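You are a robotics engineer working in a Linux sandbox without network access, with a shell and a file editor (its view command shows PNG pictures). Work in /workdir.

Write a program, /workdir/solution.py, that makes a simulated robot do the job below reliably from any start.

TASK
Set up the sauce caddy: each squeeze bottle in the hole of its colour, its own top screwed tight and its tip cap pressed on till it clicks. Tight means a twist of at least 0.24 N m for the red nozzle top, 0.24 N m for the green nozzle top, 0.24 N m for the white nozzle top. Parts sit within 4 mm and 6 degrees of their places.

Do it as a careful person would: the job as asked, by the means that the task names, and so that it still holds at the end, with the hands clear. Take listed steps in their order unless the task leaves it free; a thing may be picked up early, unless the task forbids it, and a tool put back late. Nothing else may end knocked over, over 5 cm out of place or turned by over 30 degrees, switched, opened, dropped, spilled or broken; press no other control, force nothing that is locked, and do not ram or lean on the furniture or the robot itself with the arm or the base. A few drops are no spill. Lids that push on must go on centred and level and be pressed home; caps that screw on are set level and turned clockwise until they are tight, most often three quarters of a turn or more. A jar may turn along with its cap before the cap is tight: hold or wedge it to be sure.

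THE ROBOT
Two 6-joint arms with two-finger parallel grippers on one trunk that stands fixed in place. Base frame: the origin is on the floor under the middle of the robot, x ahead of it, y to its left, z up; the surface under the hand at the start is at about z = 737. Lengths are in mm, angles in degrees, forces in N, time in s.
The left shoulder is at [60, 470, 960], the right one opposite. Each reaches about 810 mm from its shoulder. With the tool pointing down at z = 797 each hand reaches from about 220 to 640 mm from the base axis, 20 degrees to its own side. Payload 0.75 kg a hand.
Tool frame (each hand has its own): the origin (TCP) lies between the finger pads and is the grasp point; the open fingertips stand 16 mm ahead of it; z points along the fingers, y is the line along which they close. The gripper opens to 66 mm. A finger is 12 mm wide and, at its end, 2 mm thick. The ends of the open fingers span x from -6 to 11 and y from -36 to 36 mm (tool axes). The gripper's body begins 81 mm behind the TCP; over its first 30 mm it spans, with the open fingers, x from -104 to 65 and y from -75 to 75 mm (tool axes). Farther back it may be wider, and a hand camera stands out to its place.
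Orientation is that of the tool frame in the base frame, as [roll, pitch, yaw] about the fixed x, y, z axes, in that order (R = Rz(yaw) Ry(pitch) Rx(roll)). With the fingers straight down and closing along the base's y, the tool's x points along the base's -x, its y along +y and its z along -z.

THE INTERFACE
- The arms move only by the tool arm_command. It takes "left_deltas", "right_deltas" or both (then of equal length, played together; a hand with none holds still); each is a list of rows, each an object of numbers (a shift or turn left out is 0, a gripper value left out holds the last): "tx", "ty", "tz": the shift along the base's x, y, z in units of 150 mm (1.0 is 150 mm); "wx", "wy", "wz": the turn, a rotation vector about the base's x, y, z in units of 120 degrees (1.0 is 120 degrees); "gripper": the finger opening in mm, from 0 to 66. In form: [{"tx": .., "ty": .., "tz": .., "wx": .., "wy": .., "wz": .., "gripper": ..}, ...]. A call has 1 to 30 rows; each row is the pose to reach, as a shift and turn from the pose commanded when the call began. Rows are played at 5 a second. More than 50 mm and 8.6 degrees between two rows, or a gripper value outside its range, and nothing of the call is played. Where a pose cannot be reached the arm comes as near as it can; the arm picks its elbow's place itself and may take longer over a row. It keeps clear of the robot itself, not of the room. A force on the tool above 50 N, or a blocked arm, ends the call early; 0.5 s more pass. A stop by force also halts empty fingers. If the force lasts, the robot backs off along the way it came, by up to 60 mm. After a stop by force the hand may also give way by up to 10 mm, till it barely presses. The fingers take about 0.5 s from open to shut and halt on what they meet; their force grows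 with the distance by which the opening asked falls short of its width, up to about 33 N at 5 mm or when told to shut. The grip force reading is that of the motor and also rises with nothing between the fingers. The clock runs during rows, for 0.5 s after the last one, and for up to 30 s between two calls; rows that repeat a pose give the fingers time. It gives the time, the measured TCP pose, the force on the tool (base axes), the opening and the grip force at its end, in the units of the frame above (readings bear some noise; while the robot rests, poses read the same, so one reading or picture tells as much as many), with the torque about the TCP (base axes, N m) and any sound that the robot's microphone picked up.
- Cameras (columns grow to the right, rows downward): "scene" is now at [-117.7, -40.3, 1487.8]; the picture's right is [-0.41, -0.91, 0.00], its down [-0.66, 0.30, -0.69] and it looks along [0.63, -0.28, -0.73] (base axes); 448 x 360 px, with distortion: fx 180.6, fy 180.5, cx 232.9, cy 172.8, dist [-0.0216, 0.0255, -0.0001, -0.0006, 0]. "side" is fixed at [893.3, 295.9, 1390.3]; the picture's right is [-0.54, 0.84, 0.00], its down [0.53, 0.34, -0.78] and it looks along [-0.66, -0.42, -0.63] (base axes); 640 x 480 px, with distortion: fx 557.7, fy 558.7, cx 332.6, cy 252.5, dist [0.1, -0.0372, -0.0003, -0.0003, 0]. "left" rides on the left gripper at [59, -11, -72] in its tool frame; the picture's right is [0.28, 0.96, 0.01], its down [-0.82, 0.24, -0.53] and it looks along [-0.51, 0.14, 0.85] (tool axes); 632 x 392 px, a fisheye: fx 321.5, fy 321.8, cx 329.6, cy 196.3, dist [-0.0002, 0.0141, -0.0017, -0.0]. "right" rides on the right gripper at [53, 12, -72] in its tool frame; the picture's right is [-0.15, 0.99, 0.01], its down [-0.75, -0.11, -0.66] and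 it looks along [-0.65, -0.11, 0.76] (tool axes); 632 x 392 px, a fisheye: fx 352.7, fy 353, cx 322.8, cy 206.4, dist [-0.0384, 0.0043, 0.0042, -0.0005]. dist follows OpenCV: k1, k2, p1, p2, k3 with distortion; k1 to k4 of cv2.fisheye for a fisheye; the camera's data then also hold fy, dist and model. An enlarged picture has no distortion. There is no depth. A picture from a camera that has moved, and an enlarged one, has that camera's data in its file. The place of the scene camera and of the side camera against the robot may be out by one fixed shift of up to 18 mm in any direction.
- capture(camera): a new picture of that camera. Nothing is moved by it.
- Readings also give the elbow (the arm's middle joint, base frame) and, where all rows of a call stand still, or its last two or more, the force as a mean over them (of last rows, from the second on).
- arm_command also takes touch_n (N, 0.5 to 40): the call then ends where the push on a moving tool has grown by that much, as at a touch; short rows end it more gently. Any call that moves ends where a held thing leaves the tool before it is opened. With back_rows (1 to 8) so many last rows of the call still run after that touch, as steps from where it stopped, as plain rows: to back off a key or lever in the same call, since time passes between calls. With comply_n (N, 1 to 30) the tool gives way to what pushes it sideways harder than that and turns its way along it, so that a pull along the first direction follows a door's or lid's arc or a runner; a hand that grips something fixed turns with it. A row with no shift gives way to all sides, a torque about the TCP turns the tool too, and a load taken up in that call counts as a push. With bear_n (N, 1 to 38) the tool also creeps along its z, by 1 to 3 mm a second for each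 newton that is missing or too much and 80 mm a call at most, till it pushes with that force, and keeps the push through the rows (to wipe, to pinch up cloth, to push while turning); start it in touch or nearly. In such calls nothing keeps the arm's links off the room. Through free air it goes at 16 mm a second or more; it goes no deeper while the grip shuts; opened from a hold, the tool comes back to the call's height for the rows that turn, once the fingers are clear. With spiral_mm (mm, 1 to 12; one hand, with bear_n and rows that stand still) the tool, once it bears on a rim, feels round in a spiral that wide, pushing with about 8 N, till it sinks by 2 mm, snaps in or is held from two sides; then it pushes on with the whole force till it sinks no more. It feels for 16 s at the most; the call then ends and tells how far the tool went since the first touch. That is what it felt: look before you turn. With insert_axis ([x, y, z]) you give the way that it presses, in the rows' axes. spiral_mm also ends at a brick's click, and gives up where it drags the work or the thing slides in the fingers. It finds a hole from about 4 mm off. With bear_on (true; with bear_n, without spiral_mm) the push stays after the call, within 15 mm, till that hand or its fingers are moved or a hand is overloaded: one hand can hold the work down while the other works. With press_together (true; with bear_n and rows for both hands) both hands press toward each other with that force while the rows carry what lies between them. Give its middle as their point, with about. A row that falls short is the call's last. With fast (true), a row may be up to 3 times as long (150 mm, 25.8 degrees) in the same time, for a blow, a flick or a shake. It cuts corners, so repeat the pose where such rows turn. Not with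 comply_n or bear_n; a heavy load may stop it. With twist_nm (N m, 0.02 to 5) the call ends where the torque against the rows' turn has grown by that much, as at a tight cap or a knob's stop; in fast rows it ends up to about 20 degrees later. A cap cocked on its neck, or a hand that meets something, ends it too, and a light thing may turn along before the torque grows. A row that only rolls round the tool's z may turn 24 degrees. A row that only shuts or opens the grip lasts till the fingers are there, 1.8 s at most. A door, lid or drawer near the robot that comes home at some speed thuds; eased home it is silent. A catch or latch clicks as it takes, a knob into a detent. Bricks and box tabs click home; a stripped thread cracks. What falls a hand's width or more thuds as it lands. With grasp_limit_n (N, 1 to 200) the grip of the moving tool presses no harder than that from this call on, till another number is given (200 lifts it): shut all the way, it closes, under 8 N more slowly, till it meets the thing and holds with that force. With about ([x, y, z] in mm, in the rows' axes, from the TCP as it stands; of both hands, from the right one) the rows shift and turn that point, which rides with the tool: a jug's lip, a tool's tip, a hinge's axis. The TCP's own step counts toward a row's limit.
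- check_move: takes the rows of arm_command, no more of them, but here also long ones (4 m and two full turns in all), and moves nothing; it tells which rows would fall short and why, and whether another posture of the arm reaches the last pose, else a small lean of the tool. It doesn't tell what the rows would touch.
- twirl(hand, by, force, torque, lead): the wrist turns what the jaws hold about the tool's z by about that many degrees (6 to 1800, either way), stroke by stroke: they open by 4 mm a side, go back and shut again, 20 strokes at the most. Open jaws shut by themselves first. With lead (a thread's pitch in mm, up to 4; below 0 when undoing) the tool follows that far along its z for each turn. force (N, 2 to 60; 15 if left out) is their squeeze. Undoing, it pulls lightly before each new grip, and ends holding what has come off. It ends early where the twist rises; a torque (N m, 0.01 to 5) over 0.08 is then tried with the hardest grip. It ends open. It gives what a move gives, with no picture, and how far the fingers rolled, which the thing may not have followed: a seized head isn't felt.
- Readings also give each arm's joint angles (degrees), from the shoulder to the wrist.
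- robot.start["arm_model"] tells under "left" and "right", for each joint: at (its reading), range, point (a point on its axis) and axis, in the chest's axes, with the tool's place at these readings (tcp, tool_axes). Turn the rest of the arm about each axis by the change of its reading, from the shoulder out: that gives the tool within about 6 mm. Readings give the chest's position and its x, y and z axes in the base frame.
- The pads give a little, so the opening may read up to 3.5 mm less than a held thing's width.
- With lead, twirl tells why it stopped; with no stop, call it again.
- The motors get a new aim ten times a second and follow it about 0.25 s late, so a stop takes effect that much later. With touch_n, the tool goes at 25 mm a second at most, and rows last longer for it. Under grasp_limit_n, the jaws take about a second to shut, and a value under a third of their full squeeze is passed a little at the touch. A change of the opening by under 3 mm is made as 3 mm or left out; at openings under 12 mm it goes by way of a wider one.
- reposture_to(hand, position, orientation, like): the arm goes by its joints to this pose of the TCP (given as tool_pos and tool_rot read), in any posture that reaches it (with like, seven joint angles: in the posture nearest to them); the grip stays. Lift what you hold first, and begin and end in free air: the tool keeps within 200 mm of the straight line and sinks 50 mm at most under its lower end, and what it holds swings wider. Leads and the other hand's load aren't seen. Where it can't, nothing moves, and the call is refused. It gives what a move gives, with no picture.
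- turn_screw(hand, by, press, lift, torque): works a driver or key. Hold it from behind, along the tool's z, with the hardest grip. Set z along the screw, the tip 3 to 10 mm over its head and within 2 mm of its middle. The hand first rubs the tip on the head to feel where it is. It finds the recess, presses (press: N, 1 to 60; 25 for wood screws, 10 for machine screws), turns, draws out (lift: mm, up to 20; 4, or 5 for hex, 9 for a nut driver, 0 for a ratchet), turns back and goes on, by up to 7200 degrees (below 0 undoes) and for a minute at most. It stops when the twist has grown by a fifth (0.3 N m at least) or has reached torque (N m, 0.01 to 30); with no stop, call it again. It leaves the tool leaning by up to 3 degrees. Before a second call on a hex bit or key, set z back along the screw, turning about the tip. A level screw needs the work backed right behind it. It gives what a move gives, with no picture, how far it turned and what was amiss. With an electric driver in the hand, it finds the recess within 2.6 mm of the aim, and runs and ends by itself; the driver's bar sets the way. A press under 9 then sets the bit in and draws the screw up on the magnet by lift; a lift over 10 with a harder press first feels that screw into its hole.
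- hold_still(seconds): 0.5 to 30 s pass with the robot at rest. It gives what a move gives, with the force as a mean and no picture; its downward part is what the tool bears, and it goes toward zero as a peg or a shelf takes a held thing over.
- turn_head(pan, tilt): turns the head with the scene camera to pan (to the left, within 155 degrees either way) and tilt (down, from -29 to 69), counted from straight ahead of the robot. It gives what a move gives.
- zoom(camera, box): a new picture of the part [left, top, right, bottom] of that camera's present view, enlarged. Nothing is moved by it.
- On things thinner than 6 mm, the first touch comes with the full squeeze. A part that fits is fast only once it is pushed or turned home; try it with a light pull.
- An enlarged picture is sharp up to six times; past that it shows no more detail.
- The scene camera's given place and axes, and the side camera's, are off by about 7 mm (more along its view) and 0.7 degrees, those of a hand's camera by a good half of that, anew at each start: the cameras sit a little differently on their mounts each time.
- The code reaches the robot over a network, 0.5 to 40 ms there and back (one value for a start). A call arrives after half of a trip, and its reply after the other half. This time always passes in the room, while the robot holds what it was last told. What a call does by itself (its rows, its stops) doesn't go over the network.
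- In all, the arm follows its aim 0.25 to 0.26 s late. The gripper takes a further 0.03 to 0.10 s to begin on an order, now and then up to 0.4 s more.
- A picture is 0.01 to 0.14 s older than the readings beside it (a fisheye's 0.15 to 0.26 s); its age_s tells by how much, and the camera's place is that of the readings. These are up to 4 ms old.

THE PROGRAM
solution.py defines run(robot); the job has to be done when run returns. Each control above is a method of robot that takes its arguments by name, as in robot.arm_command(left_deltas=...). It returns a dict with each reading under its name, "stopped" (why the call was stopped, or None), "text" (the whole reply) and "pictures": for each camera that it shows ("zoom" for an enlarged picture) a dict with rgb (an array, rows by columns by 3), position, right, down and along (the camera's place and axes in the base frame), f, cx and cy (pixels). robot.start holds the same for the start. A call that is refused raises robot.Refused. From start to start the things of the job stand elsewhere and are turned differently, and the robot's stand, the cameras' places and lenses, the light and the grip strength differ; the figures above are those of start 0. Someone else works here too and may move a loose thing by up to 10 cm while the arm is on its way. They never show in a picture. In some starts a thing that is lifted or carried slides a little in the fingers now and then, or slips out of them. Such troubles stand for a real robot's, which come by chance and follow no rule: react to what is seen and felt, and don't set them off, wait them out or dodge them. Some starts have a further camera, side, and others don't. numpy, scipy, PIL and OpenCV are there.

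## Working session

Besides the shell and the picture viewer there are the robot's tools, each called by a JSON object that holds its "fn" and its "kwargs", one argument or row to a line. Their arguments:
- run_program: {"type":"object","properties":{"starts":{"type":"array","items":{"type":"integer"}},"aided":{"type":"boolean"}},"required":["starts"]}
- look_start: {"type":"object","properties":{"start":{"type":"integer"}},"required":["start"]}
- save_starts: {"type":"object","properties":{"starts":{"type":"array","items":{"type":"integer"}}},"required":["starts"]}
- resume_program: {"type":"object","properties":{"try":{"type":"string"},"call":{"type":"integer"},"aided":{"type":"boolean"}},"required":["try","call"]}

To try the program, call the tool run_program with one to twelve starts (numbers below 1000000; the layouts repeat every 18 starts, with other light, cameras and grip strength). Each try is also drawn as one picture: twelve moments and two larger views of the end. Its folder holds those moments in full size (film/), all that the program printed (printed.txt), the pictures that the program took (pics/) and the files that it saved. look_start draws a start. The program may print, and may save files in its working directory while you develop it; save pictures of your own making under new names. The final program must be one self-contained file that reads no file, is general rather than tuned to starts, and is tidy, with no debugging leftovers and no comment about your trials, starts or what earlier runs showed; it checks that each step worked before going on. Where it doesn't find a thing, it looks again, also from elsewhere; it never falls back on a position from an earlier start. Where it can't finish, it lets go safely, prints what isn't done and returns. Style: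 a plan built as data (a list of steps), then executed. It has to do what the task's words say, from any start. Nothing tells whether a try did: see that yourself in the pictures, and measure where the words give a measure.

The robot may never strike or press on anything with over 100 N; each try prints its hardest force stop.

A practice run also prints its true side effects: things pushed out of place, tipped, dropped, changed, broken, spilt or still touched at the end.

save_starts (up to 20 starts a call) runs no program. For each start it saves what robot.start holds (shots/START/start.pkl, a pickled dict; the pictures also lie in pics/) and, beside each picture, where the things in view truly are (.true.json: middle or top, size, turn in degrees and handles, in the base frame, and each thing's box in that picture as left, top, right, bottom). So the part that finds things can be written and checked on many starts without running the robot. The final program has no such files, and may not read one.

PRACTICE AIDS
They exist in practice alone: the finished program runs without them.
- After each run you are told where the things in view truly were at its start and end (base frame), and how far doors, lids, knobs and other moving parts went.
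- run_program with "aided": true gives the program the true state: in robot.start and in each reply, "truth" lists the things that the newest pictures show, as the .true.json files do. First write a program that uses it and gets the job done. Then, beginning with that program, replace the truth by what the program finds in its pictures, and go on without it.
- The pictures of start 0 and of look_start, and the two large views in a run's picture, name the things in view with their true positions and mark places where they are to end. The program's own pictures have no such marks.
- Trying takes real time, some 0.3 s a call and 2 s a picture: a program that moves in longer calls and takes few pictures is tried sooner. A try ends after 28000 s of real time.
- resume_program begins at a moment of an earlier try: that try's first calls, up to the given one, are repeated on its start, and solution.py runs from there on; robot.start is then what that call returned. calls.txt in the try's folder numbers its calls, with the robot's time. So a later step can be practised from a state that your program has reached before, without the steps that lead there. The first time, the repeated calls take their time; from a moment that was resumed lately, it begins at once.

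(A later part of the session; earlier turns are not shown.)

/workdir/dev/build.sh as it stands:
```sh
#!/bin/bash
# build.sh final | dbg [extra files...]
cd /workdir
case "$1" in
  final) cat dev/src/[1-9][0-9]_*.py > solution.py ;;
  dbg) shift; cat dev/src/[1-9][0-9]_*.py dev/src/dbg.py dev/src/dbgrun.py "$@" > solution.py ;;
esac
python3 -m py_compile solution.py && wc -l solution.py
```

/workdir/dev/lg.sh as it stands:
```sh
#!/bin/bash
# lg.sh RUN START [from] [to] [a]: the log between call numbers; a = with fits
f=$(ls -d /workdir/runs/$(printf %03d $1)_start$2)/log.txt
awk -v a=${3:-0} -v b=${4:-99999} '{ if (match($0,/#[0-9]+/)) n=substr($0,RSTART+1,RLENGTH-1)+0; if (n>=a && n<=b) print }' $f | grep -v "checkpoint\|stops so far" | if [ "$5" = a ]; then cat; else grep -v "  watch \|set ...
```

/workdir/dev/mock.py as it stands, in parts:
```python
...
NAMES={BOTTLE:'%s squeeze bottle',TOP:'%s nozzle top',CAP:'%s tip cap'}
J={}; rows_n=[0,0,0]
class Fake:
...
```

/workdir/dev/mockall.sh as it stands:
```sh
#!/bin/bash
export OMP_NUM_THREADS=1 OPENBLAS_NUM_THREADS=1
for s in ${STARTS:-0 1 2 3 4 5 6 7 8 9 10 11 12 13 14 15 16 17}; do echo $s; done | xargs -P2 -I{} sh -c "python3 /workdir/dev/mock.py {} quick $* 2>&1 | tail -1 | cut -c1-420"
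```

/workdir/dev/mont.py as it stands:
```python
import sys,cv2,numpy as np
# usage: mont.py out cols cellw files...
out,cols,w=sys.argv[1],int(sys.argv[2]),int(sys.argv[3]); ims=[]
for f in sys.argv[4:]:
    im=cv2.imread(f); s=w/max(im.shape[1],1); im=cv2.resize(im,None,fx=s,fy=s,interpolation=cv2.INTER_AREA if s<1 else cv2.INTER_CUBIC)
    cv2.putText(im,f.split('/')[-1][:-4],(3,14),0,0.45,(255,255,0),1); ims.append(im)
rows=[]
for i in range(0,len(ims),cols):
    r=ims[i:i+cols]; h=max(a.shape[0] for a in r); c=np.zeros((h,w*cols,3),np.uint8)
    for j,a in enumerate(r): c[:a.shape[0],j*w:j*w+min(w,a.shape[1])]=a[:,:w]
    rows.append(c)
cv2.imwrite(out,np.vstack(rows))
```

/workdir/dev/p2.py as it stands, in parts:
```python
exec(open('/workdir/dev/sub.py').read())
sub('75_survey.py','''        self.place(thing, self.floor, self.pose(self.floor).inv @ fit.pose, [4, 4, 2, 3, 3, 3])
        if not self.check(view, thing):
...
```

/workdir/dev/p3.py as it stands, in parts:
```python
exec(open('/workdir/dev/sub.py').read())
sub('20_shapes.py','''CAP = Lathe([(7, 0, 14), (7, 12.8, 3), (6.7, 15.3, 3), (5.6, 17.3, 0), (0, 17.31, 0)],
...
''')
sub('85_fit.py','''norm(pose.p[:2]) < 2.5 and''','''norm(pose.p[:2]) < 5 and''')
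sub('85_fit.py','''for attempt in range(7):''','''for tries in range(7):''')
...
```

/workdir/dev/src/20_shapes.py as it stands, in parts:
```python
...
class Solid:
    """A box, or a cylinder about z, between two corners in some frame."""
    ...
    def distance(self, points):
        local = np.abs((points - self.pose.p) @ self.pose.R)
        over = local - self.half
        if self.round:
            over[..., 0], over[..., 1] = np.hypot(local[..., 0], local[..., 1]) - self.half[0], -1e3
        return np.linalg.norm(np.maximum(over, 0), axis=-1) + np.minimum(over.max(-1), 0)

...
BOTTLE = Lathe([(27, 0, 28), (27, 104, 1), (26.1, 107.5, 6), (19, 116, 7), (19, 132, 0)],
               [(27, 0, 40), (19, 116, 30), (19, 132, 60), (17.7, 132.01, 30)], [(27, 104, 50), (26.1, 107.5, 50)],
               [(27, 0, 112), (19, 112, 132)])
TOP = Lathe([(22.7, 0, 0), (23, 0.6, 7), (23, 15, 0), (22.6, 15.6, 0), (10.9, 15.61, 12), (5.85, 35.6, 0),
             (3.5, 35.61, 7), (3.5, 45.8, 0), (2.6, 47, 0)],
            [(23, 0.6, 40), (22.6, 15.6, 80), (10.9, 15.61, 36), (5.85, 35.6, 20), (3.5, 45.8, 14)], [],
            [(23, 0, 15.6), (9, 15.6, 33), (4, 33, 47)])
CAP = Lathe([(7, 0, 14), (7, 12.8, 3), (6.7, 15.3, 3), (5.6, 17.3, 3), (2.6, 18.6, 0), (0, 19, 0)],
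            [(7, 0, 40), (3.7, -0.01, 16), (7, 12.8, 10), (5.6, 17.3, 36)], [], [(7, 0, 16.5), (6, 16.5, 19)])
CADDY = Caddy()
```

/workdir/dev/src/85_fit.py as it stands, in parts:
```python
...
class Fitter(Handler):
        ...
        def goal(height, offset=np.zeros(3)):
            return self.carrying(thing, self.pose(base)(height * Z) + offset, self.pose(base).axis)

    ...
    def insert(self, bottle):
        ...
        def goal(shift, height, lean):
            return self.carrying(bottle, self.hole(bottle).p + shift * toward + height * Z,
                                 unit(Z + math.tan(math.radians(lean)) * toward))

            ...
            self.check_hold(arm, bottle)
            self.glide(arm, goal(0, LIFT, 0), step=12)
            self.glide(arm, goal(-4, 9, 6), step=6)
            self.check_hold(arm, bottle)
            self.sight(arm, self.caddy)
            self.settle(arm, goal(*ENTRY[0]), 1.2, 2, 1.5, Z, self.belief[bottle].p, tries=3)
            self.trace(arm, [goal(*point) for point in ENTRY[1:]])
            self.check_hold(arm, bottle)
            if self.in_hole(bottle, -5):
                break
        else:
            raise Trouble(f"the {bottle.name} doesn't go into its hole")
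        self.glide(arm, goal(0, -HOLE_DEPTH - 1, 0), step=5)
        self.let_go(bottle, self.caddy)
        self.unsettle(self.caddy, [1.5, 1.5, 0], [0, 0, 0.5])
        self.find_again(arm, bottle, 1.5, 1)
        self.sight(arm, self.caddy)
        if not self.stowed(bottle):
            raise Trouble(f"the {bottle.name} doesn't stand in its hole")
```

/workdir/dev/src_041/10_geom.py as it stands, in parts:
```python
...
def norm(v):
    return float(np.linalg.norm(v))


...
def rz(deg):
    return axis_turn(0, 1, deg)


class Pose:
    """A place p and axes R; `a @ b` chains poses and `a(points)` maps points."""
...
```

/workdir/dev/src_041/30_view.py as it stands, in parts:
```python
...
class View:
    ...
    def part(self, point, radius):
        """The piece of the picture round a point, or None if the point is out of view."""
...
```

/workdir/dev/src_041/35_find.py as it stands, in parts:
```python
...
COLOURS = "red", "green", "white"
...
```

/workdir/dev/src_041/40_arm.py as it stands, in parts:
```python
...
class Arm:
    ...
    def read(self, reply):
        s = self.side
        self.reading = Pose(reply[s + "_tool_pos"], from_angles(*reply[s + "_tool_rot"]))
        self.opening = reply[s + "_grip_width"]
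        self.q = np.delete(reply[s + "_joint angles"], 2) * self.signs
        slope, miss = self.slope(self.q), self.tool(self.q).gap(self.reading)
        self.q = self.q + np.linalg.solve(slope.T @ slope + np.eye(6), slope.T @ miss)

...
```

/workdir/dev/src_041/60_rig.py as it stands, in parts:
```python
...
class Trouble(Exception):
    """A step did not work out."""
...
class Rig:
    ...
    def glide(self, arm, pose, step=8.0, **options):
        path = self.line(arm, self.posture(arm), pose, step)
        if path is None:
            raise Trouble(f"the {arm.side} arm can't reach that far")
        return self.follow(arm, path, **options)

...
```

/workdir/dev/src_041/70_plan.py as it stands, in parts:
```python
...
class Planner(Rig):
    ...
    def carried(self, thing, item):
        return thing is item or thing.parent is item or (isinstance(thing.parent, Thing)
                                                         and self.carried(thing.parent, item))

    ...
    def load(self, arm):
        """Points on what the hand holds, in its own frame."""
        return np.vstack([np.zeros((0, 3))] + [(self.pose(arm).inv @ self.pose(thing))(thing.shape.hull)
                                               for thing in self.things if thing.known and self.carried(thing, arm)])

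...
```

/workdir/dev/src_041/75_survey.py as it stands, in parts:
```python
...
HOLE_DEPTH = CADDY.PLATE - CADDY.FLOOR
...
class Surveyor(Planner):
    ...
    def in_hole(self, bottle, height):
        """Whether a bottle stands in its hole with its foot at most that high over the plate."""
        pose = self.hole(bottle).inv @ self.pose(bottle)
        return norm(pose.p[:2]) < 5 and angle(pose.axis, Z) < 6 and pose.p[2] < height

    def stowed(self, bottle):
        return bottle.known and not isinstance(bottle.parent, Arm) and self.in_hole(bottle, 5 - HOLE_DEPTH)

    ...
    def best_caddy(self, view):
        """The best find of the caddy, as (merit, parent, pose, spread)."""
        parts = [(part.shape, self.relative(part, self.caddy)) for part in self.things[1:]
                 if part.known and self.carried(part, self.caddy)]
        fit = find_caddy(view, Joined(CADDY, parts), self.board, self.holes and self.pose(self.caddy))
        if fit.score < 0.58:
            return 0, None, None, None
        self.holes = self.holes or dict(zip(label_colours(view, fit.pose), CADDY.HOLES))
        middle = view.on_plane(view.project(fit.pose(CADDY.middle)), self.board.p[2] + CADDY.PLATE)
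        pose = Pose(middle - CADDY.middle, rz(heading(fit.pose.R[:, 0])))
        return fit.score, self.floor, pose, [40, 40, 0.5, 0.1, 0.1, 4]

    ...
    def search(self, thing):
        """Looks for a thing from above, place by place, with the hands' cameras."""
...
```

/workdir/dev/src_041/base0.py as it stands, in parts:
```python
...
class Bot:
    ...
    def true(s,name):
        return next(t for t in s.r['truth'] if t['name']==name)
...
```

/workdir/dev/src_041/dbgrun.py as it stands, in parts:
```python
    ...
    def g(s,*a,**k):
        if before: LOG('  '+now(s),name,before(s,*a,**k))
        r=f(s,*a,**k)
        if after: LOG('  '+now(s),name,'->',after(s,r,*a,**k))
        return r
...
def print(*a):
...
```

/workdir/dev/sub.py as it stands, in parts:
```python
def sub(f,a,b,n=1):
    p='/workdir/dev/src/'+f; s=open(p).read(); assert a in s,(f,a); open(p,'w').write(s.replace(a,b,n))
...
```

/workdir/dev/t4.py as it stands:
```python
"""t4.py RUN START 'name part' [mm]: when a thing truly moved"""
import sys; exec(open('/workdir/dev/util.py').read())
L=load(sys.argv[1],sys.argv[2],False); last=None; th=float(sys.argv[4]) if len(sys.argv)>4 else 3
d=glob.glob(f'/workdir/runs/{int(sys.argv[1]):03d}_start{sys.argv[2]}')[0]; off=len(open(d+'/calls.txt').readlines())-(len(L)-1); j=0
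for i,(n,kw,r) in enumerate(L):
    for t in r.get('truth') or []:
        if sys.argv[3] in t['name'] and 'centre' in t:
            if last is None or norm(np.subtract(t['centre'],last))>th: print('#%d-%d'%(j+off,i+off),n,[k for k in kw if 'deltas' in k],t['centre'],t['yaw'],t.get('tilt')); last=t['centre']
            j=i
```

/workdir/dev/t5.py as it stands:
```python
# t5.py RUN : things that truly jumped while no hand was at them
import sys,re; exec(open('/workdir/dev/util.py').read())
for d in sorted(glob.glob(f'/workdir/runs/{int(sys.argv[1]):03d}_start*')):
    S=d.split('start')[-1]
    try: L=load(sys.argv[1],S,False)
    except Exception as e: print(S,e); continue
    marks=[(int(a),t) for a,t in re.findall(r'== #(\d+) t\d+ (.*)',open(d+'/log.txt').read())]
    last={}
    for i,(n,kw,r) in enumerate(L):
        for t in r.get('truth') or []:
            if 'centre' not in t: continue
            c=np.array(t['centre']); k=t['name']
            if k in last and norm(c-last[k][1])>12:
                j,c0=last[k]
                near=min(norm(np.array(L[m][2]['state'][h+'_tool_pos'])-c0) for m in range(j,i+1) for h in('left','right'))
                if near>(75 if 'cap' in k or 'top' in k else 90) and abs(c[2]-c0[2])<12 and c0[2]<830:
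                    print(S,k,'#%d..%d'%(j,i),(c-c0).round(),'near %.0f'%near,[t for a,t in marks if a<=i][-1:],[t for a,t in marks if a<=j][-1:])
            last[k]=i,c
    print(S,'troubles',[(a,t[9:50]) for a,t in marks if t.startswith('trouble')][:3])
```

```bash
cd /workdir && cd runs/041_start71 && python3 ../../dev/mont.py /tmp/m.png 4 450 v130.jpg v132.jpg v134.jpg v135.jpg v137.jpg v140.jpg v141.jpg v149.jpg; cd ../..; dev/lg.sh 41 71 717 739 a | grep -v watch; python3 dev/t4.py 41 71 'red squeeze bottle' 1.5 | sed -n '/#7[0-9][0-9]/p'; dev/lg.sh 41 71 789 830 | grep -v "^ v.* ok"
```

```text
 v130 #718 left red bottle ok 0.72 n103 s0.8 moved [0.1 0. -0.8 0.1 -0.1 0.1] d89 0.7s
 err [-4.6 2.9 1.1] tilt 1/0.6
 #718 t966 check_hold -> red bottle slid 0.9 mid [27.5 -0.2 18.6] ax [-0.82 -0. -0.58] w51.9
 v131 #721 left red bottle ok 0.71 n105 s0.2 moved [-0.1 -0. -0.2 0. 0.1 1. ] d89 0.7s
 err [-5.2 2.6 0.3] tilt 1/0.5
 #721 t972 check_hold -> red bottle slid 0.4 mid [27.7 -0.2 18.7] ax [-0.82 -0. -0.57] w51.9
 v132 #724 left red bottle ok 0.73 n101 s1.9 moved [-1.7 0.9 0.9 0.1 -0. -0.9] d87 0.6s
 err [-4.7 2.8 1.7] tilt 6/6.2
 #724 t977 check_hold -> red bottle slid 2.0 mid [27.8 -0.3 16.8] ax [-0.82 -0. -0.57] w51.2
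 v133 #725 left caddy FAIL 0.00 n3 s-1.0 moved [0. 0. 0. 0. 0. 0.] d155 0.1s
 err [-4.2 2.8 2.4] tilt 0/0.1
 settle left (1.2, 2, 1.5) [0.4 1.5 -6.6] -> [-0.6 0.6 -1.2 -0.2 0. -0.7] in 2 miss 1.0
 #728 t983 trace short by [-1.7 0.1 -12.6 1.2 0.9 0.2] F [-5.8, 7.4, 8.3] hole [1.5 3.5 -5.4] lean 1.6
 v134 #729 left red bottle ok 0.72 n104 s2.1 moved [-1.4 0.6 -0.6 1.6 3. 0.1] d86 0.7s
 err [-5.3 2.7 0.5] tilt 3/2.0
 #729 t983 check_hold -> red bottle slid 8.3 mid [29. -0.3 16.1] ax [-0.85 -0. -0.53] w51.2
 #730 t987 let_go red bottle at [-77.5 17.6 28.6] lean 2.0 q[-55. 56. 54. 60. 24. -71.]
 v135 #732 left red bottle ok 0.57 n44 s3.0 moved [-3.8 1.7 2.6 0.7 4.6 4.5] d88 0.6s
 err [-0.4 -0.4 -3. ] tilt 21/2.5
 v136 #735 left red bottle ok 0.65 n51 s1.2 moved [1.2 -0. 1.9 0.4 -1.2 -0.4] d89 0.6s
 err [0.8 -0.4 -1.3] tilt 21/1.3
 v137 #737 left red bottle FAIL 0.48 n258 s7.8 moved [8.4 0.7 -5.6 7.2 2.9 10.7] d142 0.7s
 err [0.8 -0.4 -1.3] tilt 21/1.3
 v138 #738 left red bottle ok 0.50 n262 s2.8 moved [9.3 2.9 -3.7 8.7 4. 2.1] d142 0.8s
 err [9.6 2.4 -5. ] tilt 21/10.3
 v139 #739 left caddy ok 0.57 n49 s2.3 moved [-3.3 0.8 -1.6 -0.2 0.2 0.8] d168 0.4s
 err [7.1 -5.6 2.3] tilt 0/0.2
== #739 t993 trouble: the red bottle doesn't stand in its hole
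#711-712 arm_command ['left_deltas'] [316.0, -97.0, 844.0] 146.0 0
#713-714 arm_command ['left_deltas'] [536.0, -72.0, 887.0] 119.0 1
#718-719 arm_command ['left_deltas'] [538.0, -73.0, 891.0] 119.0 1
#719-720 arm_command ['left_deltas'] [452.0, -73.0, 906.0] 119.0 1
#721-722 arm_command ['left_deltas'] [531.0, -70.0, 884.0] 115.0 1
#722-723 arm_command ['left_deltas'] [532.0, -72.0, 876.0] 115.0 6
#725-726 arm_command ['left_deltas'] [531.0, -71.0, 865.0] 115.0 5
#726-727 arm_command ['left_deltas'] [533.0, -72.0, 871.0] 115.0 5
#727-728 arm_command ['left_deltas'] [536.0, -73.0, 859.0] 115.0 3
#729-730 arm_command ['left_deltas'] [531.0, -73.0, 848.0] 113.0 21
#789-790 arm_command ['right_deltas'] [531.0, -72.0, 901.0] 114.0 21
#791-792 arm_command ['right_deltas'] [537.0, -73.0, 890.0] 127.0 1
#796-797 arm_command ['right_deltas'] [535.0, -75.0, 889.0] 127.0 1
#797-798 arm_command ['right_deltas'] [462.0, -32.0, 896.0] 127.0 1
 #789 t1100 take -> width 50.3
 #791 t1101 check_hold -> red bottle slid 2.7 mid [-29.5 0. 9.7] ax [0.94 -0.01 -0.34] w50.3
 #796 t1105 check_hold -> red bottle slid 0.2 mid [-29.5 -0. 9.8] ax [0.94 -0.01 -0.34] w50.3
 v159 #799 right caddy FAIL 0.51 n76 s6.0 moved [-10.5 5.5 -3.3 0.7 0.7 1.9] d257 0.4s
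 #801 t1109 check_hold -> red bottle slid 0.5 mid [-29.5 0. 9.7] ax [0.94 -0.01 -0.34] w50.3
 #804 t1115 check_hold -> red bottle slid 0.5 mid [-29.5 -0. 9.8] ax [0.94 -0. -0.34] w50.3
 v163 #805 right caddy FAIL 0.45 n39 s-1.0 moved [-0.3 1.4 0.9 0.7 -0.7 1. ] d193 0.4s
 #806 t1119 trace short by [-2.4 -4.4 -16.8 -0.1 1.6 -1. ] F [-9.8, -14.1, 11.4] hole [-5.2 4.4 -1.2] lean 2.6
 #807 t1119 check_hold -> red bottle slid 0.7 mid [-29.6 0. 9.7] ax [0.94 -0.01 -0.34] w50.3
 #811 t1124 check_hold -> red bottle slid 0.8 mid [-29.5 0.1 9.8] ax [0.94 -0.01 -0.34] w50.3
 #814 t1130 check_hold -> red bottle slid 0.4 mid [-29.5 -0. 9.8] ax [0.94 -0.01 -0.34] w50.3
 v168 #815 right caddy FAIL 0.78 n42 s5.6 moved [-2.8 2.1 -3.2 1.2 0.3 1.6] d199 0.3s
 #819 t1139 trace short by [-0.5 -1.4 -3.7 -0.4 0.4 -0.2] F [-9.2, -13.6, 3.1] hole [-2. 1. -14.3] lean 1.0
 #820 t1139 check_hold -> red bottle slid 1.0 mid [-29.5 0. 9.6] ax [0.94 -0.01 -0.34] w50.3
 #821 t1142 let_go red bottle at [-83.9 11.5 7. ] lean 0.7 q[59. 58. 61. -76. 70. -62.]
== #826 t1146 prepare the white top and cap
```

View /tmp/m.png

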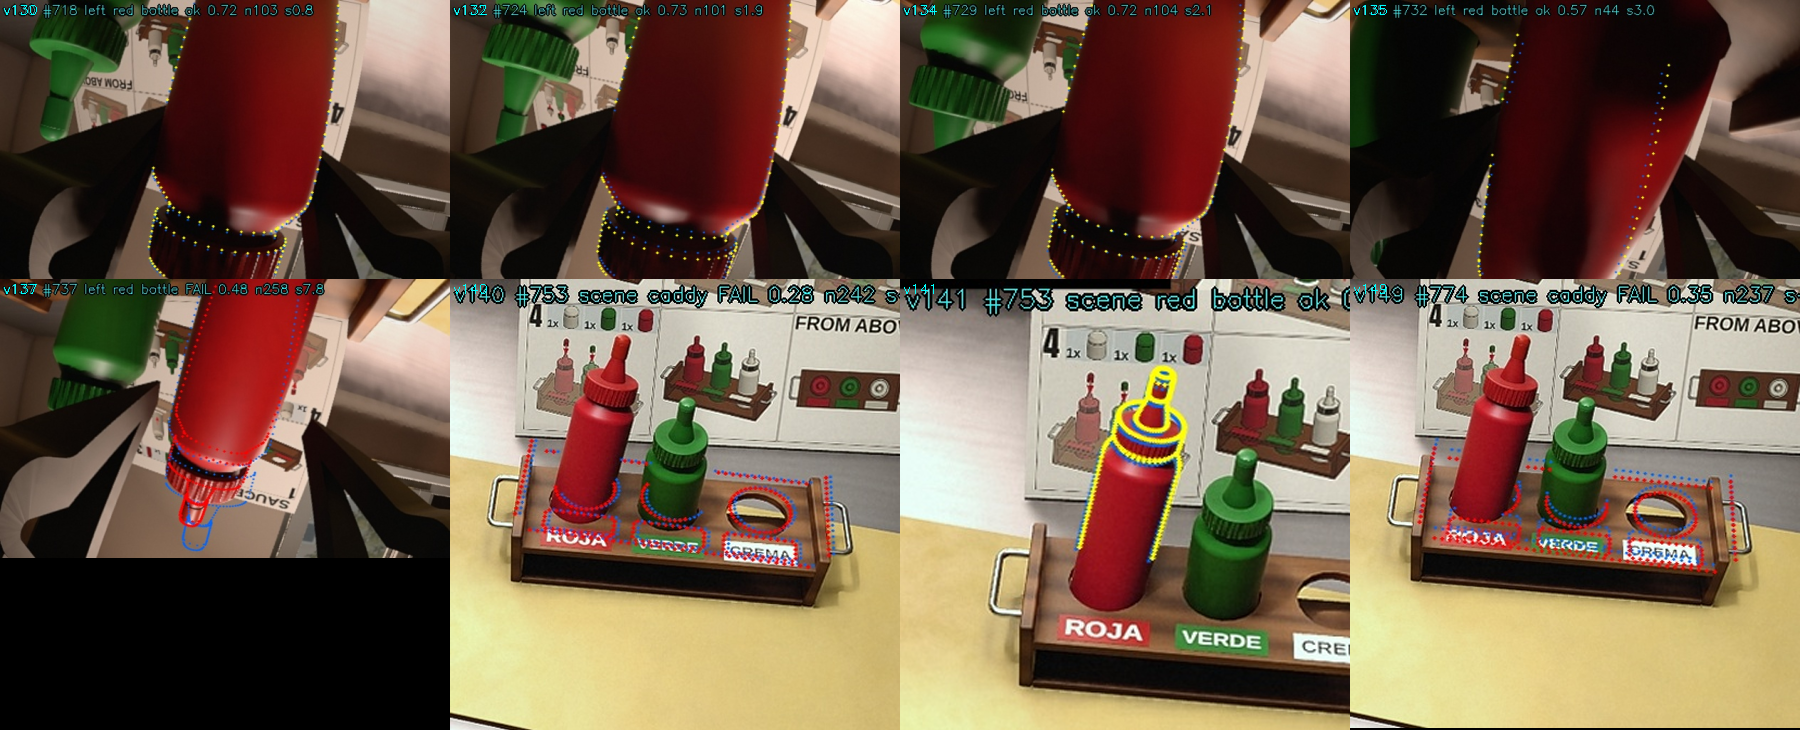

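```bash
cd /workdir && python3 - <<'EOF'
import glob,re,os
import numpy as np
D=[]
for d in sorted(glob.glob('runs/03[4-5]_*')+glob.glob('runs/041_*')):
    if not os.path.exists(d+'/log.txt'): continue
    L=open(d+'/log.txt').read().split('\n')
    for i,l in enumerate(L):
        m=re.search(r'#(\d+) .*trace short.*F \[(.*)\] hole \[(.*)\] lean (.*)',l)
        if m:
            h=np.array(m[3].split(),float); sl=next(x for x in L[i+1:] if 'check_hold' in x or 'trouble' in x)
            nx=next(x for x in L[i+1:] if 'let_go' in x or 'trace' in x or 'trouble' in x)
            s=re.search(r'slid ([\d.]+)',sl); g=re.search(r'let_go.*at \[(.*)\] lean ([\d.]+)',nx)
            D.append((h[2],d[5:],m[1],h[:2],m[4],m[2],s and s[1],g and (g[1].split()[2],g[2])))
D.sort(key=lambda x:-x[0])
for x in D[:22]: print(*x)
print(len(D),np.percentile([x[0] for x in D],[0,10,25,50,75,90]))
print(sorted([float(x[7][0]) for x in D if x[7]])[-12:], sorted([float(x[6]) for x in D if x[6]])[-12:])
EOF
```

```text
0.1 034_start16 874 [11.   4.5] 2.7 -5.3, 3.5, 13.5 0.7 None
-1.2 041_start71 806 [-5.2  4.4] 2.6 -9.8, -14.1, 11.4 0.7 None
-5.4 041_start71 728 [1.5 3.5] 1.6 -5.8, 7.4, 8.3 8.3 ('28.6', '2.0')
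-14.3 041_start71 819 [-2.  1.] 1.0 -9.2, -13.6, 3.1 1.0 ('7.', '0.7')
-14.5 035_start36 1158 [-1.6  1.6] 0.9 -1.0, -2.2, 1.5 0.2 ('6.9', '1.0')
-14.9 035_start46 843 [-0.7  1.8] 0.6 -2.5, 3.5, 3.3 0.6 ('8.', '0.7')
-15.2 034_start0 395 [-1.3  0.5] 0.4 -0.1, 0.3, 3.7 1.3 ('7.5', '0.5')
-16.1 035_start45 1201 [-1.3 -1.4] 0.5 -2.2, 0.9, 3.0 0.7 ('6.9', '0.3')
-17.0 041_start72 726 [1.  2.2] 0.8 -0.5, -0.2, 3.6 1.2 ('8.2', '0.8')
-17.1 035_start47 1083 [-0.8  0.6] 0.6 -1.3, -0.7, 3.2 0.6 ('6.7', '0.8')
-17.3 035_start48 843 [-1.9  0.7] 0.4 1.0, -1.8, 3.7 0.6 ('7.8', '0.3')
-17.4 034_start5 821 [-1.6 -1.1] 0.2 -2.9, 1.6, 2.2 0.7 ('7.3', '0.1')
-17.4 041_start70 535 [ 1.5 -1.4] 0.3 -4.0, 5.3, 1.4 0.2 ('7.6', '0.4')
-17.6 041_start75 825 [-0.9  1.5] 0.2 0.6, 0.8, 2.4 0.3 ('7.2', '0.5')
-17.7 035_start37 843 [-0.3 -1.2] 0.2 -3.3, 2.6, 3.4 0.4 ('7.3', '0.3')
-17.8 034_start13 1083 [-0.9 -0.4] 0.5 -4.6, -3.3, 2.0 0.6 ('6.8', '0.6')
-17.8 041_start72 399 [-0.7 -1. ] 0.2 0.7, -0.9, 3.2 0.9 ('6.8', '0.1')
-17.9 034_start16 899 [-2.8 -1.4] 0.7 -3.8, 3.7, 1.0 1.0 ('8.', '0.1')
-18.0 035_start37 477 [-2. -0.] 0.1 1.6, -0.8, 4.1 0.4 ('7.7', '0.5')
-18.2 034_start15 768 [-2.   0.6] 0.4 -1.5, -1.5, 2.2 0.4 ('7.1', '0.2')
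-18.2 041_start70 873 [ 0.2 -1.1] 0.4 -1.9, 1.4, 3.3 0.1 ('7.7', '0.1')
-18.3 034_start15 1066 [-0.3 -1.4] 0.2 -4.5, -2.6, 2.0 0.2 ('6.9', '0.4')
101 [-28.6 -24.7 -22.  -20.2 -18.5 -17.3]
[8.3, 8.3, 8.3, 8.3, 8.4, 8.4, 8.5, 8.5, 8.9, 9.1, 11.9, 28.6] [2.2, 2.3, 2.5, 2.7, 3.0, 3.2, 3.7, 4.4, 4.4, 4.6, 6.8, 8.3]
```

```bash
cd /workdir && python3 - <<'EOF'
exec(open('/workdir/dev/sub.py').read())
sub('85_fit.py','''            if self.in_hole(bottle, -5):
                break
        else:
            raise Trouble(f"the {bottle.name} doesn't go into its hole")
        self.glide(arm, goal(0, -HOLE_DEPTH - 1, 0), step=5)
''','''            if self.in_hole(bottle, -11):
                self.glide(arm, goal(0, -HOLE_DEPTH - 1, 0), step=5)
            if self.in_hole(bottle, 12 - HOLE_DEPTH):
                break
        else:
            raise Trouble(f"the {bottle.name} doesn't go into its hole")
''')
sub('75_survey.py','''                 if part.known and self.carried(part, self.caddy)]
''','''                 if part.known and self.carried(part, self.caddy) and self.stowed(self.kits[part.colour].bottle)]
''')
EOF
sed -n 60,90p dev/mock.py; python3 - <<'EOF'
import json,glob,numpy as np,math
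np.set_printoptions(precision=0,suppress=True,linewidth=220)
for s in range(18):
    T={}
    for f in glob.glob(f'/workdir/shots/{s}/pics/*.true.json'): T.update({t['name']:t for t in json.load(open(f))['things'] if 'size' in t})
    b=T['yellow drying board']; a=math.radians(b['yaw']); R=np.array([[math.cos(a),-math.sin(a)],[math.sin(a),math.cos(a)]])
    loc=lambda n:((np.array(T[n]['centre'][:2])-b['centre'][:2])@R) if n in T else np.array([np.nan]*2)
    c='wooden sauce caddy'
    print('%2d'%s,np.array(b['centre'][:2]),'%4d'%b['yaw'],'C',loc(c),'%4d'%(T[c]['yaw']-b['yaw']),*['|'+' '.join('%4.0f,%4.0f'%tuple(loc(k%col)) for col in('red','green','white')) for k in('%s squeeze bottle','%s nozzle top','%s tip cap')])
EOF
```

```text
    def g(s,*a,**k):
        m=fmt(s,*a,**k)
        if verbose: print('        ',name,m)
        elif name=='shift': out.append('shift '+m)
        return f(s,*a,**k)
    setattr(cls,name,g)
wrap_(Handler,'take',lambda s,t,w:'%s %s c%.0f q%s tilt %.0f'%(t.name,w.arm.side,w.cost,w.postures[1],angle(w.arm.tool(w.postures[1]).axis,-Z)))
wrap_(Handler,'shift',lambda s,t,w:t.name); wrap_(Handler,'let_go',lambda s,t,p:'%s at %s q%s'%(t.name,s.pose(t).p,t.parent.q))
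import collections
why=collections.Counter(); _st=Job.workable
def steadying(s,kit,pose,h):
    line=[0]
    def tr(f,e,a):
        if f.f_code is not _st.__code__: return None
        def loc(f,e,a):
            if e=='return': line[0]=(f.f_lineno,getattr(f.f_locals.get('part'),'name',''))
            return loc
        return loc
    if 'why' in sys.argv: sys.settrace(tr)
    r=_st(s,kit,pose,h); sys.settrace(None)
    if 'why' in sys.argv: print('      steadying',pose.p,bool(r),line[0])
    return r
Job.workable=steadying
if verbose or 'quick' in sys.argv: G['PATIENCE']=2
if os.environ.get('HOOK'): exec(open(os.environ['HOOK']).read())
t0=time.process_time(); G['run'](Fake()); print(s,'flip'*flip,'cpu %.0fs'%(time.process_time()-t0),'robot %.0fs'%(rows_n[0]*.2+rows_n[1]*.5),'calls',rows_n[1:],'|',' | '.join(out))
 0 [415. -99.] -104 C [ 3. 55.]    5 |-230,  61 -242,-107 -223, 147 | -10, -70  388,  72  152,-116 | 191,  40  381,  -2  264, -56
 1 [467.  31.]  -93 C [-4. 65.]  -14 |-369, -41 -238, 141  -82,-101 | 382,-131   39, -87  230, 165 | 317,  -6  213,-113  276,  52
 2 [447.  93.]  -87 C [30. 74.]   12 |-131,-134   -4,-130 -311,  81 | 181, -97  104, -98  393, 100 | 371, -97  222,  92  262, 117
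 3 [491. -42.]  -90 C [-24.  72.]    0 | -65,-126 -362,-109 -176,-101 | 254, 102   46,-104  179, -73 | 386,  92  238,  -3  338,-131
 4 [418.  56.]  -80 C [-235.   77.]    8 |-222, -62 -236,-141 -115, -92 |  13,-121  284, -84  208, 125 | 358, 128  257,-120  124,-137
 5 [486.  52.]  -77 C [ 2. 52.]   19 |-219,  74 -201,-132 -109, -96 | 184,-110  311, -49  -12, -78 |  65,-146  329, 130  292, 123
 6 [416.  52.]  -75 C [20. 66.]    5 | -99, -95  108,-106 -384, -44 | 339, -26  140, -21  223, 122 | 341, 129  199,-123  261, -60
 7 [422.  47.]  -86 C [ 9. 75.]    6 |-372, -33   30, -91 -251, 116 | 341, -81  195,-120  -72,-125 | 342,  45  279, -95  246, 105
 8 [412.  69.]  -89 C [26. 89.]   -5 |-159, -88 -245, -21 -324, -53 |  97,-108  265,  46  -17,-120 | 211, 109  274, 123  356,  74
 9 [450. 102.]  -89 C [36. 54.]  180 |-357,  27 -224, 130  -80, -65 | 204,-127  402, -50   36, -76 |  77, -89  364,-117  366,  91
10 [480. -31.] -100 C [-10.  64.]    8 |-349,  36 -229,  14 -136,-120 | 304,-126  235, 108   42,-117 | 395,  95  290, -24  103, -95
11 [476. -43.]  -95 C [-12.  85.]   -1 |-121,-113 -196, -87 -338, -29 | 131,-131  266, -49  -28,-106 | 347, 103  251,  10  359, -62
12 [439.  76.]  -83 C [12. 88.]    6 |-104, -67 -257,  85 -300, -75 |  22,-125  168,-102  262, -70 |  75,-112  327, -14  315, 101
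13 [486.  15.]  -98 C [ 5. 72.]  -11 |-228, 129   -5,-132 -304,-129 | 238,  18  378, 120  115,-105 | 318,  29  nan, nan  321,  72
14 [456.  24.]  -79 C [59. 67.]  187 |-215, -73 -309, -19 -211,  49 | -91, -67  282, -65   45, -24 | 332,  29  366, 101   66,-143
15 [ 428. -117.] -102 C [20. 90.]    4 |-302, -11 -226, 102 -218,-104 | 311,-109  -52,-113   73, -81 | 286, 129  172,   2  253,-135
16 [434.  76.]  -86 C [18. 58.]   15 |-331,-102 -171,-129  -86,-105 | 304,  73   10,-107  229, 102 | 161,-131  375, 121  284, 171
17 [ 431. -124.] -104 C [ 6. 86.]    4 |-249,  28 -401, -11  -61, -84 |  46, -30  246, 122  337,-102 | 258,-141  227, -52  269, -93
```

```bash
cd /workdir && python3 - <<'EOF'
p='/workdir/dev/mock.py'; s=open(p).read()
s=s.replace("shots/{s}/","shots/{s%18}/")
s=s.replace("J={}; rows_n","""if s>=100:
    rg=np.random.default_rng(s); b=T['yellow drying board']; z=b['centre'][2]+5; U=rg.uniform
    b['centre']=[b['centre'][0]+U(-12,12),b['centre'][1]+U(-15,15),z-5]; b['yaw']+=U(-3,3); B=Pose([*b['centre'][:2],z],rz(b['yaw']))
    cy=U(-18,18)+180*(U()<.15); C=Pose([-235 if U()<.06 else U(-30,60),U(50,90),0],rz(cy)); T['wooden sauce caddy']=dict(centre=B(C.p)+33*Z,yaw=b['yaw']+cy); placed=[]
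    for sh,lo,hi in((BOTTLE,-400,40),(TOP,-60,400),(CAP,120,400)):
        for col in COLOURS:
            while True:
                q=np.array([U(lo,hi),U(-140,135),0])
                if min(Solid(C,*so).distance(q+48*Z) for so in CADDY.solids)>sh.radius+17 and all(norm(q-o)>sh.radius+r+22 for o,r in placed) and norm(B(q)[:2]-[60,-470 if B(q)[1]<0 else 470])<675: break
            placed.append((q,sh.radius)); T[NAMES[sh]%col]=dict(centre=B(q)+(7 if sh is CAP else sh.height/2)*Z,yaw=U(0,360),tilt=90*(sh is CAP))
    if verbose: print({k:np.array(t['centre'][:2]) for k,t in T.items()},b['yaw'],cy)
J={}; rows_n""")
open(p,'w').write(s)
EOF
dev/build.sh dbg runs/041_start77/ck_72.txt && mkdir -p /tmp/synth && (STARTS="$(seq 100 159)" nohup dev/mockall.sh > /tmp/synth/a.txt 2>&1 &) ; sleep 150; cat /tmp/synth/a.txt
```

```text
2510 solution.py
101  cpu 49s robot 888s calls [512, 12] | shift red bottle | all three bottles stand in the caddy, closed and capped
100  cpu 99s robot 904s calls [519, 12] | shift green cap | all three bottles stand in the caddy, closed and capped
102  cpu 90s robot 919s calls [527, 12] | shift red bottle | shift white cap | all three bottles stand in the caddy, closed and capped
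```

{"fn": "resume_program", "kwargs": {
  "try": "041_start77",
  "call": 72,
  "aided": true
}}

```text
start 77: the program ran to its end; ended at 1706 s after 1147 calls; force stops 0; side effects: none; picture: runs/043_start77/film.png
truly, at the start (base frame, mm): wooden sauce caddy middle [537.0, 62.0, 782.0], turned -58.0 degrees; red squeeze bottle middle [509.0, 282.0, 815.0], turned 155.0 degrees; green squeeze bottle middle [312.0, 218.0, 815.0], turned -120.0 degrees; white squeeze bottle middle [368.0, 137.0, 815.0], turned 25.0 degrees; red nozzle top middle [420.0, -151.0, 772.0], turned 1.0 degrees; red tip cap middle [358.0, -44.0, 756.0], turned 168.0 degrees; green nozzle top middle [508.0, -261.0, 772.0], turned -116.0 degrees; green tip cap middle [687.0, -239.0, 756.0], turned -105.0 degrees; white nozzle top middle [407.0, 46.0, 772.0], turned -170.0 degrees; white tip cap middle [672.0, -204.0, 756.0], turned -139.0 degrees; yellow drying board middle [486.0, 52.0, 744.0], turned -77.0 degrees
truly, at the end (base frame, mm): wooden sauce caddy middle [537.0, 62.0, 782.0], turned -59.0 degrees; red squeeze bottle middle [505.0, 137.0, 823.0], turned 102.0 degrees; green squeeze bottle middle [547.0, 67.0, 823.0], turned -52.0 degrees; white squeeze bottle middle [588.0, -2.0, 823.0], turned -12.0 degrees; red nozzle top middle [505.0, 137.0, 900.0], turned 171.0 degrees; red tip cap middle [505.0, 137.0, 922.0], turned -94.0 degrees; green nozzle top middle [547.0, 67.0, 900.0], turned 98.0 degrees; green tip cap middle [547.0, 67.0, 922.0], turned -75.0 degrees; white nozzle top middle [588.0, -2.0, 900.0], turned -128.0 degrees; white tip cap middle [588.0, -2.0, 922.0], turned -81.0 degrees
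#1219 t1705 not done: []
```

```bash
cd /workdir && grep -A14 "take .* cap" runs/043_start77/log.txt | grep "take\|cap ok\|cap FAIL\|settle\|check_hold" | sed 's/  */ /g' | cut -c1-140; python3 dev/t5.py 43; cat /tmp/synth/a.txt | sed 's/all three.*/OK/; s/calls \[.*\] //' | cut -c1-260
```

```text
 #93 t134 take green cap right c61 q[ 28. 61. 55. -43. 42. 72.] tilt 40
 v032 #100 right green cap ok 0.69 n96 s1.1 moved [-0.6 1.4 -1. 0.2 0. 0.4] d127 0.2s
 v033 #102 right green cap ok 0.69 n96 s0.5 moved [ 0.2 -0.1 -0.8 -0.1 0.1 0.1] d101 0.2s
 settle right (1.0, 1.2, 1.5) [ 2.6 0.5 -2.8] -> [ 0.5 -0.8 0.5 0.3 1.3 -0.4] in 5 miss 1.4
 #109 t154 take -> width 18.4
 v034 #111 right green cap ok 0.73 n73 s0.9 moved [-0.5 1.7 0.3 -0.2 -0.7 0. ] d97 0.2s
 #111 t156 check_hold -> green cap slid 1.7 mid [ 4.4 0.3 13.3] ax [0. 1. 0.01] w18.4
 v035 #117 right green cap ok 0.64 n64 s1.1 moved [ 0.7 -0.2 -1.1 0.7 -1.3 0.8] d99 0.3s
 #361 t489 take green cap right c37 q[ 17. 34. 100. -0. 46. -52.] tilt 0
 v068 #367 right green cap ok 0.65 n118 s1.1 moved [ 0.4 -0.8 -1.3 -0.3 0.1 0.3] d127 0.2s
 v069 #369 right green cap ok 0.53 n118 s0.8 moved [ 0.7 0.2 -0.9 0.1 -0.1 -0.2] d95 0.2s
 settle right (1.0, 1.2, 1.5) [-0.9 0.6 -0.2] -> [ 0.5 0.1 0.9 0.3 -0.1 0.1] in 4 miss 0.9
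 #375 t507 take -> width 13.2
 v070 #377 right green cap ok 0.61 n79 s0.3 moved [-0.3 0.2 -0.2 -0.6 0.2 -0.1] d95 0.2s
 #377 t509 check_hold -> green cap slid 1.0 mid [ 3.7 -0. 9.7] ax [-1. 0. 0.01] w13.2
 v071 #384 right green cap ok 0.61 n81 s1.0 moved [-0.1 -0.1 -0.2 1. -1.8 -1.5] d94 0.3s
 #493 t655 take red cap right c34 q[56. 46. 75. -5. 57. 71.] tilt 4
 v100 #499 right red cap ok 0.72 n118 s1.0 moved [ 0.2 1. -1.5 0.1 0.4 -0.1] d129 0.3s
 v101 #501 right red cap ok 0.63 n118 s0.6 moved [ 0.1 0.2 -0.8 0. -0.1 -0. ] d100 0.3s
 settle right (1.0, 1.2, 1.5) [ 0.6 -2.3 -5.5] -> [-0. -0.2 -0.3 -0.6 0.5 0.1] in 1 miss 0.6
 #504 t671 take -> width 12.8
 v102 #506 right red cap ok 0.58 n76 s0.9 moved [ 1.2 -0.6 -1. -0.4 -1. 1.3] d96 0.3s
 #506 t672 check_hold -> red cap slid 3.2 mid [ 3.2 -0.5 11.1] ax [-1. 0.03 -0.01] w12.8
 v103 #511 right red cap ok 0.64 n78 s1.0 moved [ 0.1 0.6 1.1 2.6 -1.6 0. ] d95 0.3s
 #719 t957 take red cap right c37 q[ 17. 34. 101. -0. 46. 68.] tilt 0
 v130 #726 right red cap ok 0.63 n120 s3.0 moved [ 0.6 0. -0.7 -2.5 -2.1 0.4] d126 0.2s
 v131 #728 right red cap ok 0.69 n118 s1.1 moved [ 0.4 -0.4 -1. 0.6 0.5 -0.1] d99 0.2s
 settle right (1.0, 1.2, 1.5) [-0.5 -0.7 -4.1] -> [0.6 0.6 0.4 0.2 0.2 0.2] in 3 miss 0.9
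 #733 t983 take -> width 12.8
 v132 #735 right red cap ok 0.62 n77 s0.7 moved [-0.5 0.5 0.2 2. -4. -1.8] d94 0.3s
 #735 t985 check_hold -> red cap slid 2.9 mid [3.2 0.1 9.6] ax [-1. -0.03 -0.02] w12.8
 v133 #742 right red cap ok 0.72 n77 s1.0 moved [ 0.2 0.1 -0.2 -1.5 -1.3 -2.3] d95 0.3s
 #868 t1191 take white cap right c70 q[ 18. 54. 72. 59. 19. -73.] tilt 46
 v163 #874 right white cap ok 0.66 n96 s1.6 moved [-0.2 1.5 -0.7 0.9 -1. 0.3] d125 0.2s
 v164 #876 right white cap ok 0.68 n94 s0.9 moved [ 0.2 0.4 -0.6 0.1 -0.1 0.9] d102 0.3s
 settle right (1.0, 1.2, 1.5) [ 1.7 2.3 -3.1] -> [-0.1 -0.3 -0.8 -0.1 1.3 0.4] in 4 miss 1.3
 #882 t1228 take -> width 13.0
 v165 #884 right white cap ok 0.63 n64 s1.4 moved [-0.4 1.8 0.9 2.5 2.6 3.1] d99 0.3s
 #884 t1230 check_hold -> white cap slid 4.5 mid [ 2.1 0.3 14.3] ax [-0.69 0.05 0.72] w13.0
 v166 #890 right white cap ok 0.62 n62 s0.9 moved [-0.2 -0.3 0. 5.8 5.9 -1.8] d99 0.3s
 #1103 t1524 take white cap right c40 q[ 20. 57. 53. 0. 69. -17.] tilt 1
 v194 #1109 right white cap ok 0.66 n118 s1.2 moved [ 0.2 0.3 -0.5 -0.7 1. -0.2] d130 0.2s
 v195 #1111 right white cap ok 0.67 n118 s0.7 moved [ 0.4 0.2 -1. 0. -0. -0. ] d100 0.2s
 settle right (1.0, 1.2, 1.5) [-1.8 -1.1 -6.9] -> [-0.2 -0.2 0.2 -0.2 0.3 -0.1] in 3 miss 0.5
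 #1116 t1544 take -> width 13.0
 v196 #1118 right white cap ok 0.64 n81 s0.5 moved [ 0.4 -0.2 -0.2 2.5 0.1 -0.6] d94 0.3s
 #1118 t1545 check_hold -> white cap slid 2.0 mid [ 4.8 -0.1 10.3] ax [-1. -0.01 -0.01] w13.0
 v197 #1122 right white cap ok 0.63 n82 s0.7 moved [-0.1 0.1 -0.2 -0.5 -1.3 -2.1] d94 0.3s
77 troubles []
101  cpu 49s robot 888s | shift red bottle | OK
100  cpu 99s robot 904s | shift green cap | OK
102  cpu 90s robot 919s | shift red bottle | shift white cap | OK
104  cpu 54s robot 884s | shift red cap | OK
105  cpu 58s robot 856s | OK
103  cpu 189s robot 1018s | shift red top | shift white top | shift green top | trouble: the left arm finds no clear way | shift white bottle | shift red cap | OK
107  cpu 48s robot 859s | OK
106  cpu 94s robot 930s | shift green cap | shift red top | OK
108  cpu 58s robot 890s | OK
109  cpu 92s robot 960s | shift white bottle | shift white top | shift green top | OK
110  cpu 119s robot 873s | shift white top | OK
111  cpu 76s robot 893s | shift white top | OK
113  cpu 50s robot 891s | shift green cap | OK
112  cpu 65s robot 911s | shift white top | shift red cap | OK
114  cpu 64s robot 912s | shift red bottle | OK
115  cpu 121s robot 1038s | shift green top | shift red top | shift green bottle | shift white bottle | shift white top | shift green cap | shift red top | OK
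116  cpu 105s robot 884s | shift green top | trouble: the left arm finds no clear way | OK
118  cpu 46s robot 855s | OK
117  cpu 108s robot 923s | shift green top | shift white top | OK
119  cpu 50s robot 892s | shift red bottle | OK
121  cpu 60s robot 885s | shift white top | OK
120  cpu 132s robot 947s | shift red top | shift red cap | shift white top | OK
122  cpu 91s robot 900s | shift red cap | OK
123  cpu 60s robot 897s | shift white bottle | OK
125  cpu 54s robot 870s | OK
124  cpu 105s robot 920s | shift red top | OK
126  cpu 62s robot 862s | OK
127  cpu 64s robot 876s | OK
129  cpu 48s robot 901s | shift red bottle | OK
128  cpu 119s robot 916s | shift red cap | shift red top | OK
131  cpu 54s robot 919s | shift red bottle | shift green top | OK
130  cpu 99s robot 888s | shift white top | OK
133  cpu 65s robot 854s | OK
132  cpu 93s robot 960s | shift white bottle | shift red bottle | shift white cap | OK
135  cpu 107s robot 919s | shift white top | shift red top | OK
136  cpu 59s robot 846s | OK
134  cpu 248s robot 1021s | shift red top | shift white bottle | shift green top | shift white cap | shift white top | OK
137  cpu 83s robot 890s | shift green top | OK
139  cpu 77s robot 611s | shift white cap | trouble: neither hand can get at the white cap | shift white cap | trouble: neither hand can get at the white cap | not done: stand the white bottle at a work place; hold the white bottle; set the white top on; screw
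138  cpu 114s robot 938s | shift red cap | shift white top | OK
141  cpu 54s robot 853s | OK
140  cpu 76s robot 628s | shift red top | shift white cap | trouble: neither hand can get at the white cap | shift white cap | trouble: neither hand can get at the white cap | not done: stand the white bottle at a work place; hold the white bottle; set the whi
143  cpu 55s robot 850s | OK
142  cpu 68s robot 862s | trouble: the left arm finds no clear way | OK
145  cpu 53s robot 878s | OK
144  cpu 64s robot 913s | shift white bottle | shift white cap | OK
147  cpu 49s robot 872s | OK
146  cpu 84s robot 893s | shift white cap | OK
149  cpu 65s robot 970s | shift red bottle | shift white bottle | shift red top | shift red cap | OK
148  cpu 104s robot 914s | shift white bottle | trouble: the left arm finds no clear way | OK
150  cpu 67s robot 853s | OK
151  cpu 136s robot 919s | shift red top | shift white cap | shift green top | OK
152  cpu 187s robot 886s | shift white top | OK
153  cpu 144s robot 894s | shift white top | OK
154  cpu 55s robot 867s | OK
155  cpu 51s robot 864s | OK
157  cpu 54s robot 902s | shift red top | OK
156  cpu 171s robot 967s | shift red top | shift green cap | shift red cap | shift white cap | shift green top | OK
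158  cpu 105s robot 992s | shift white bottle | shift white cap | shift green top | OK
159  cpu 59s robot 916s | shift white bottle | shift white cap | OK
```

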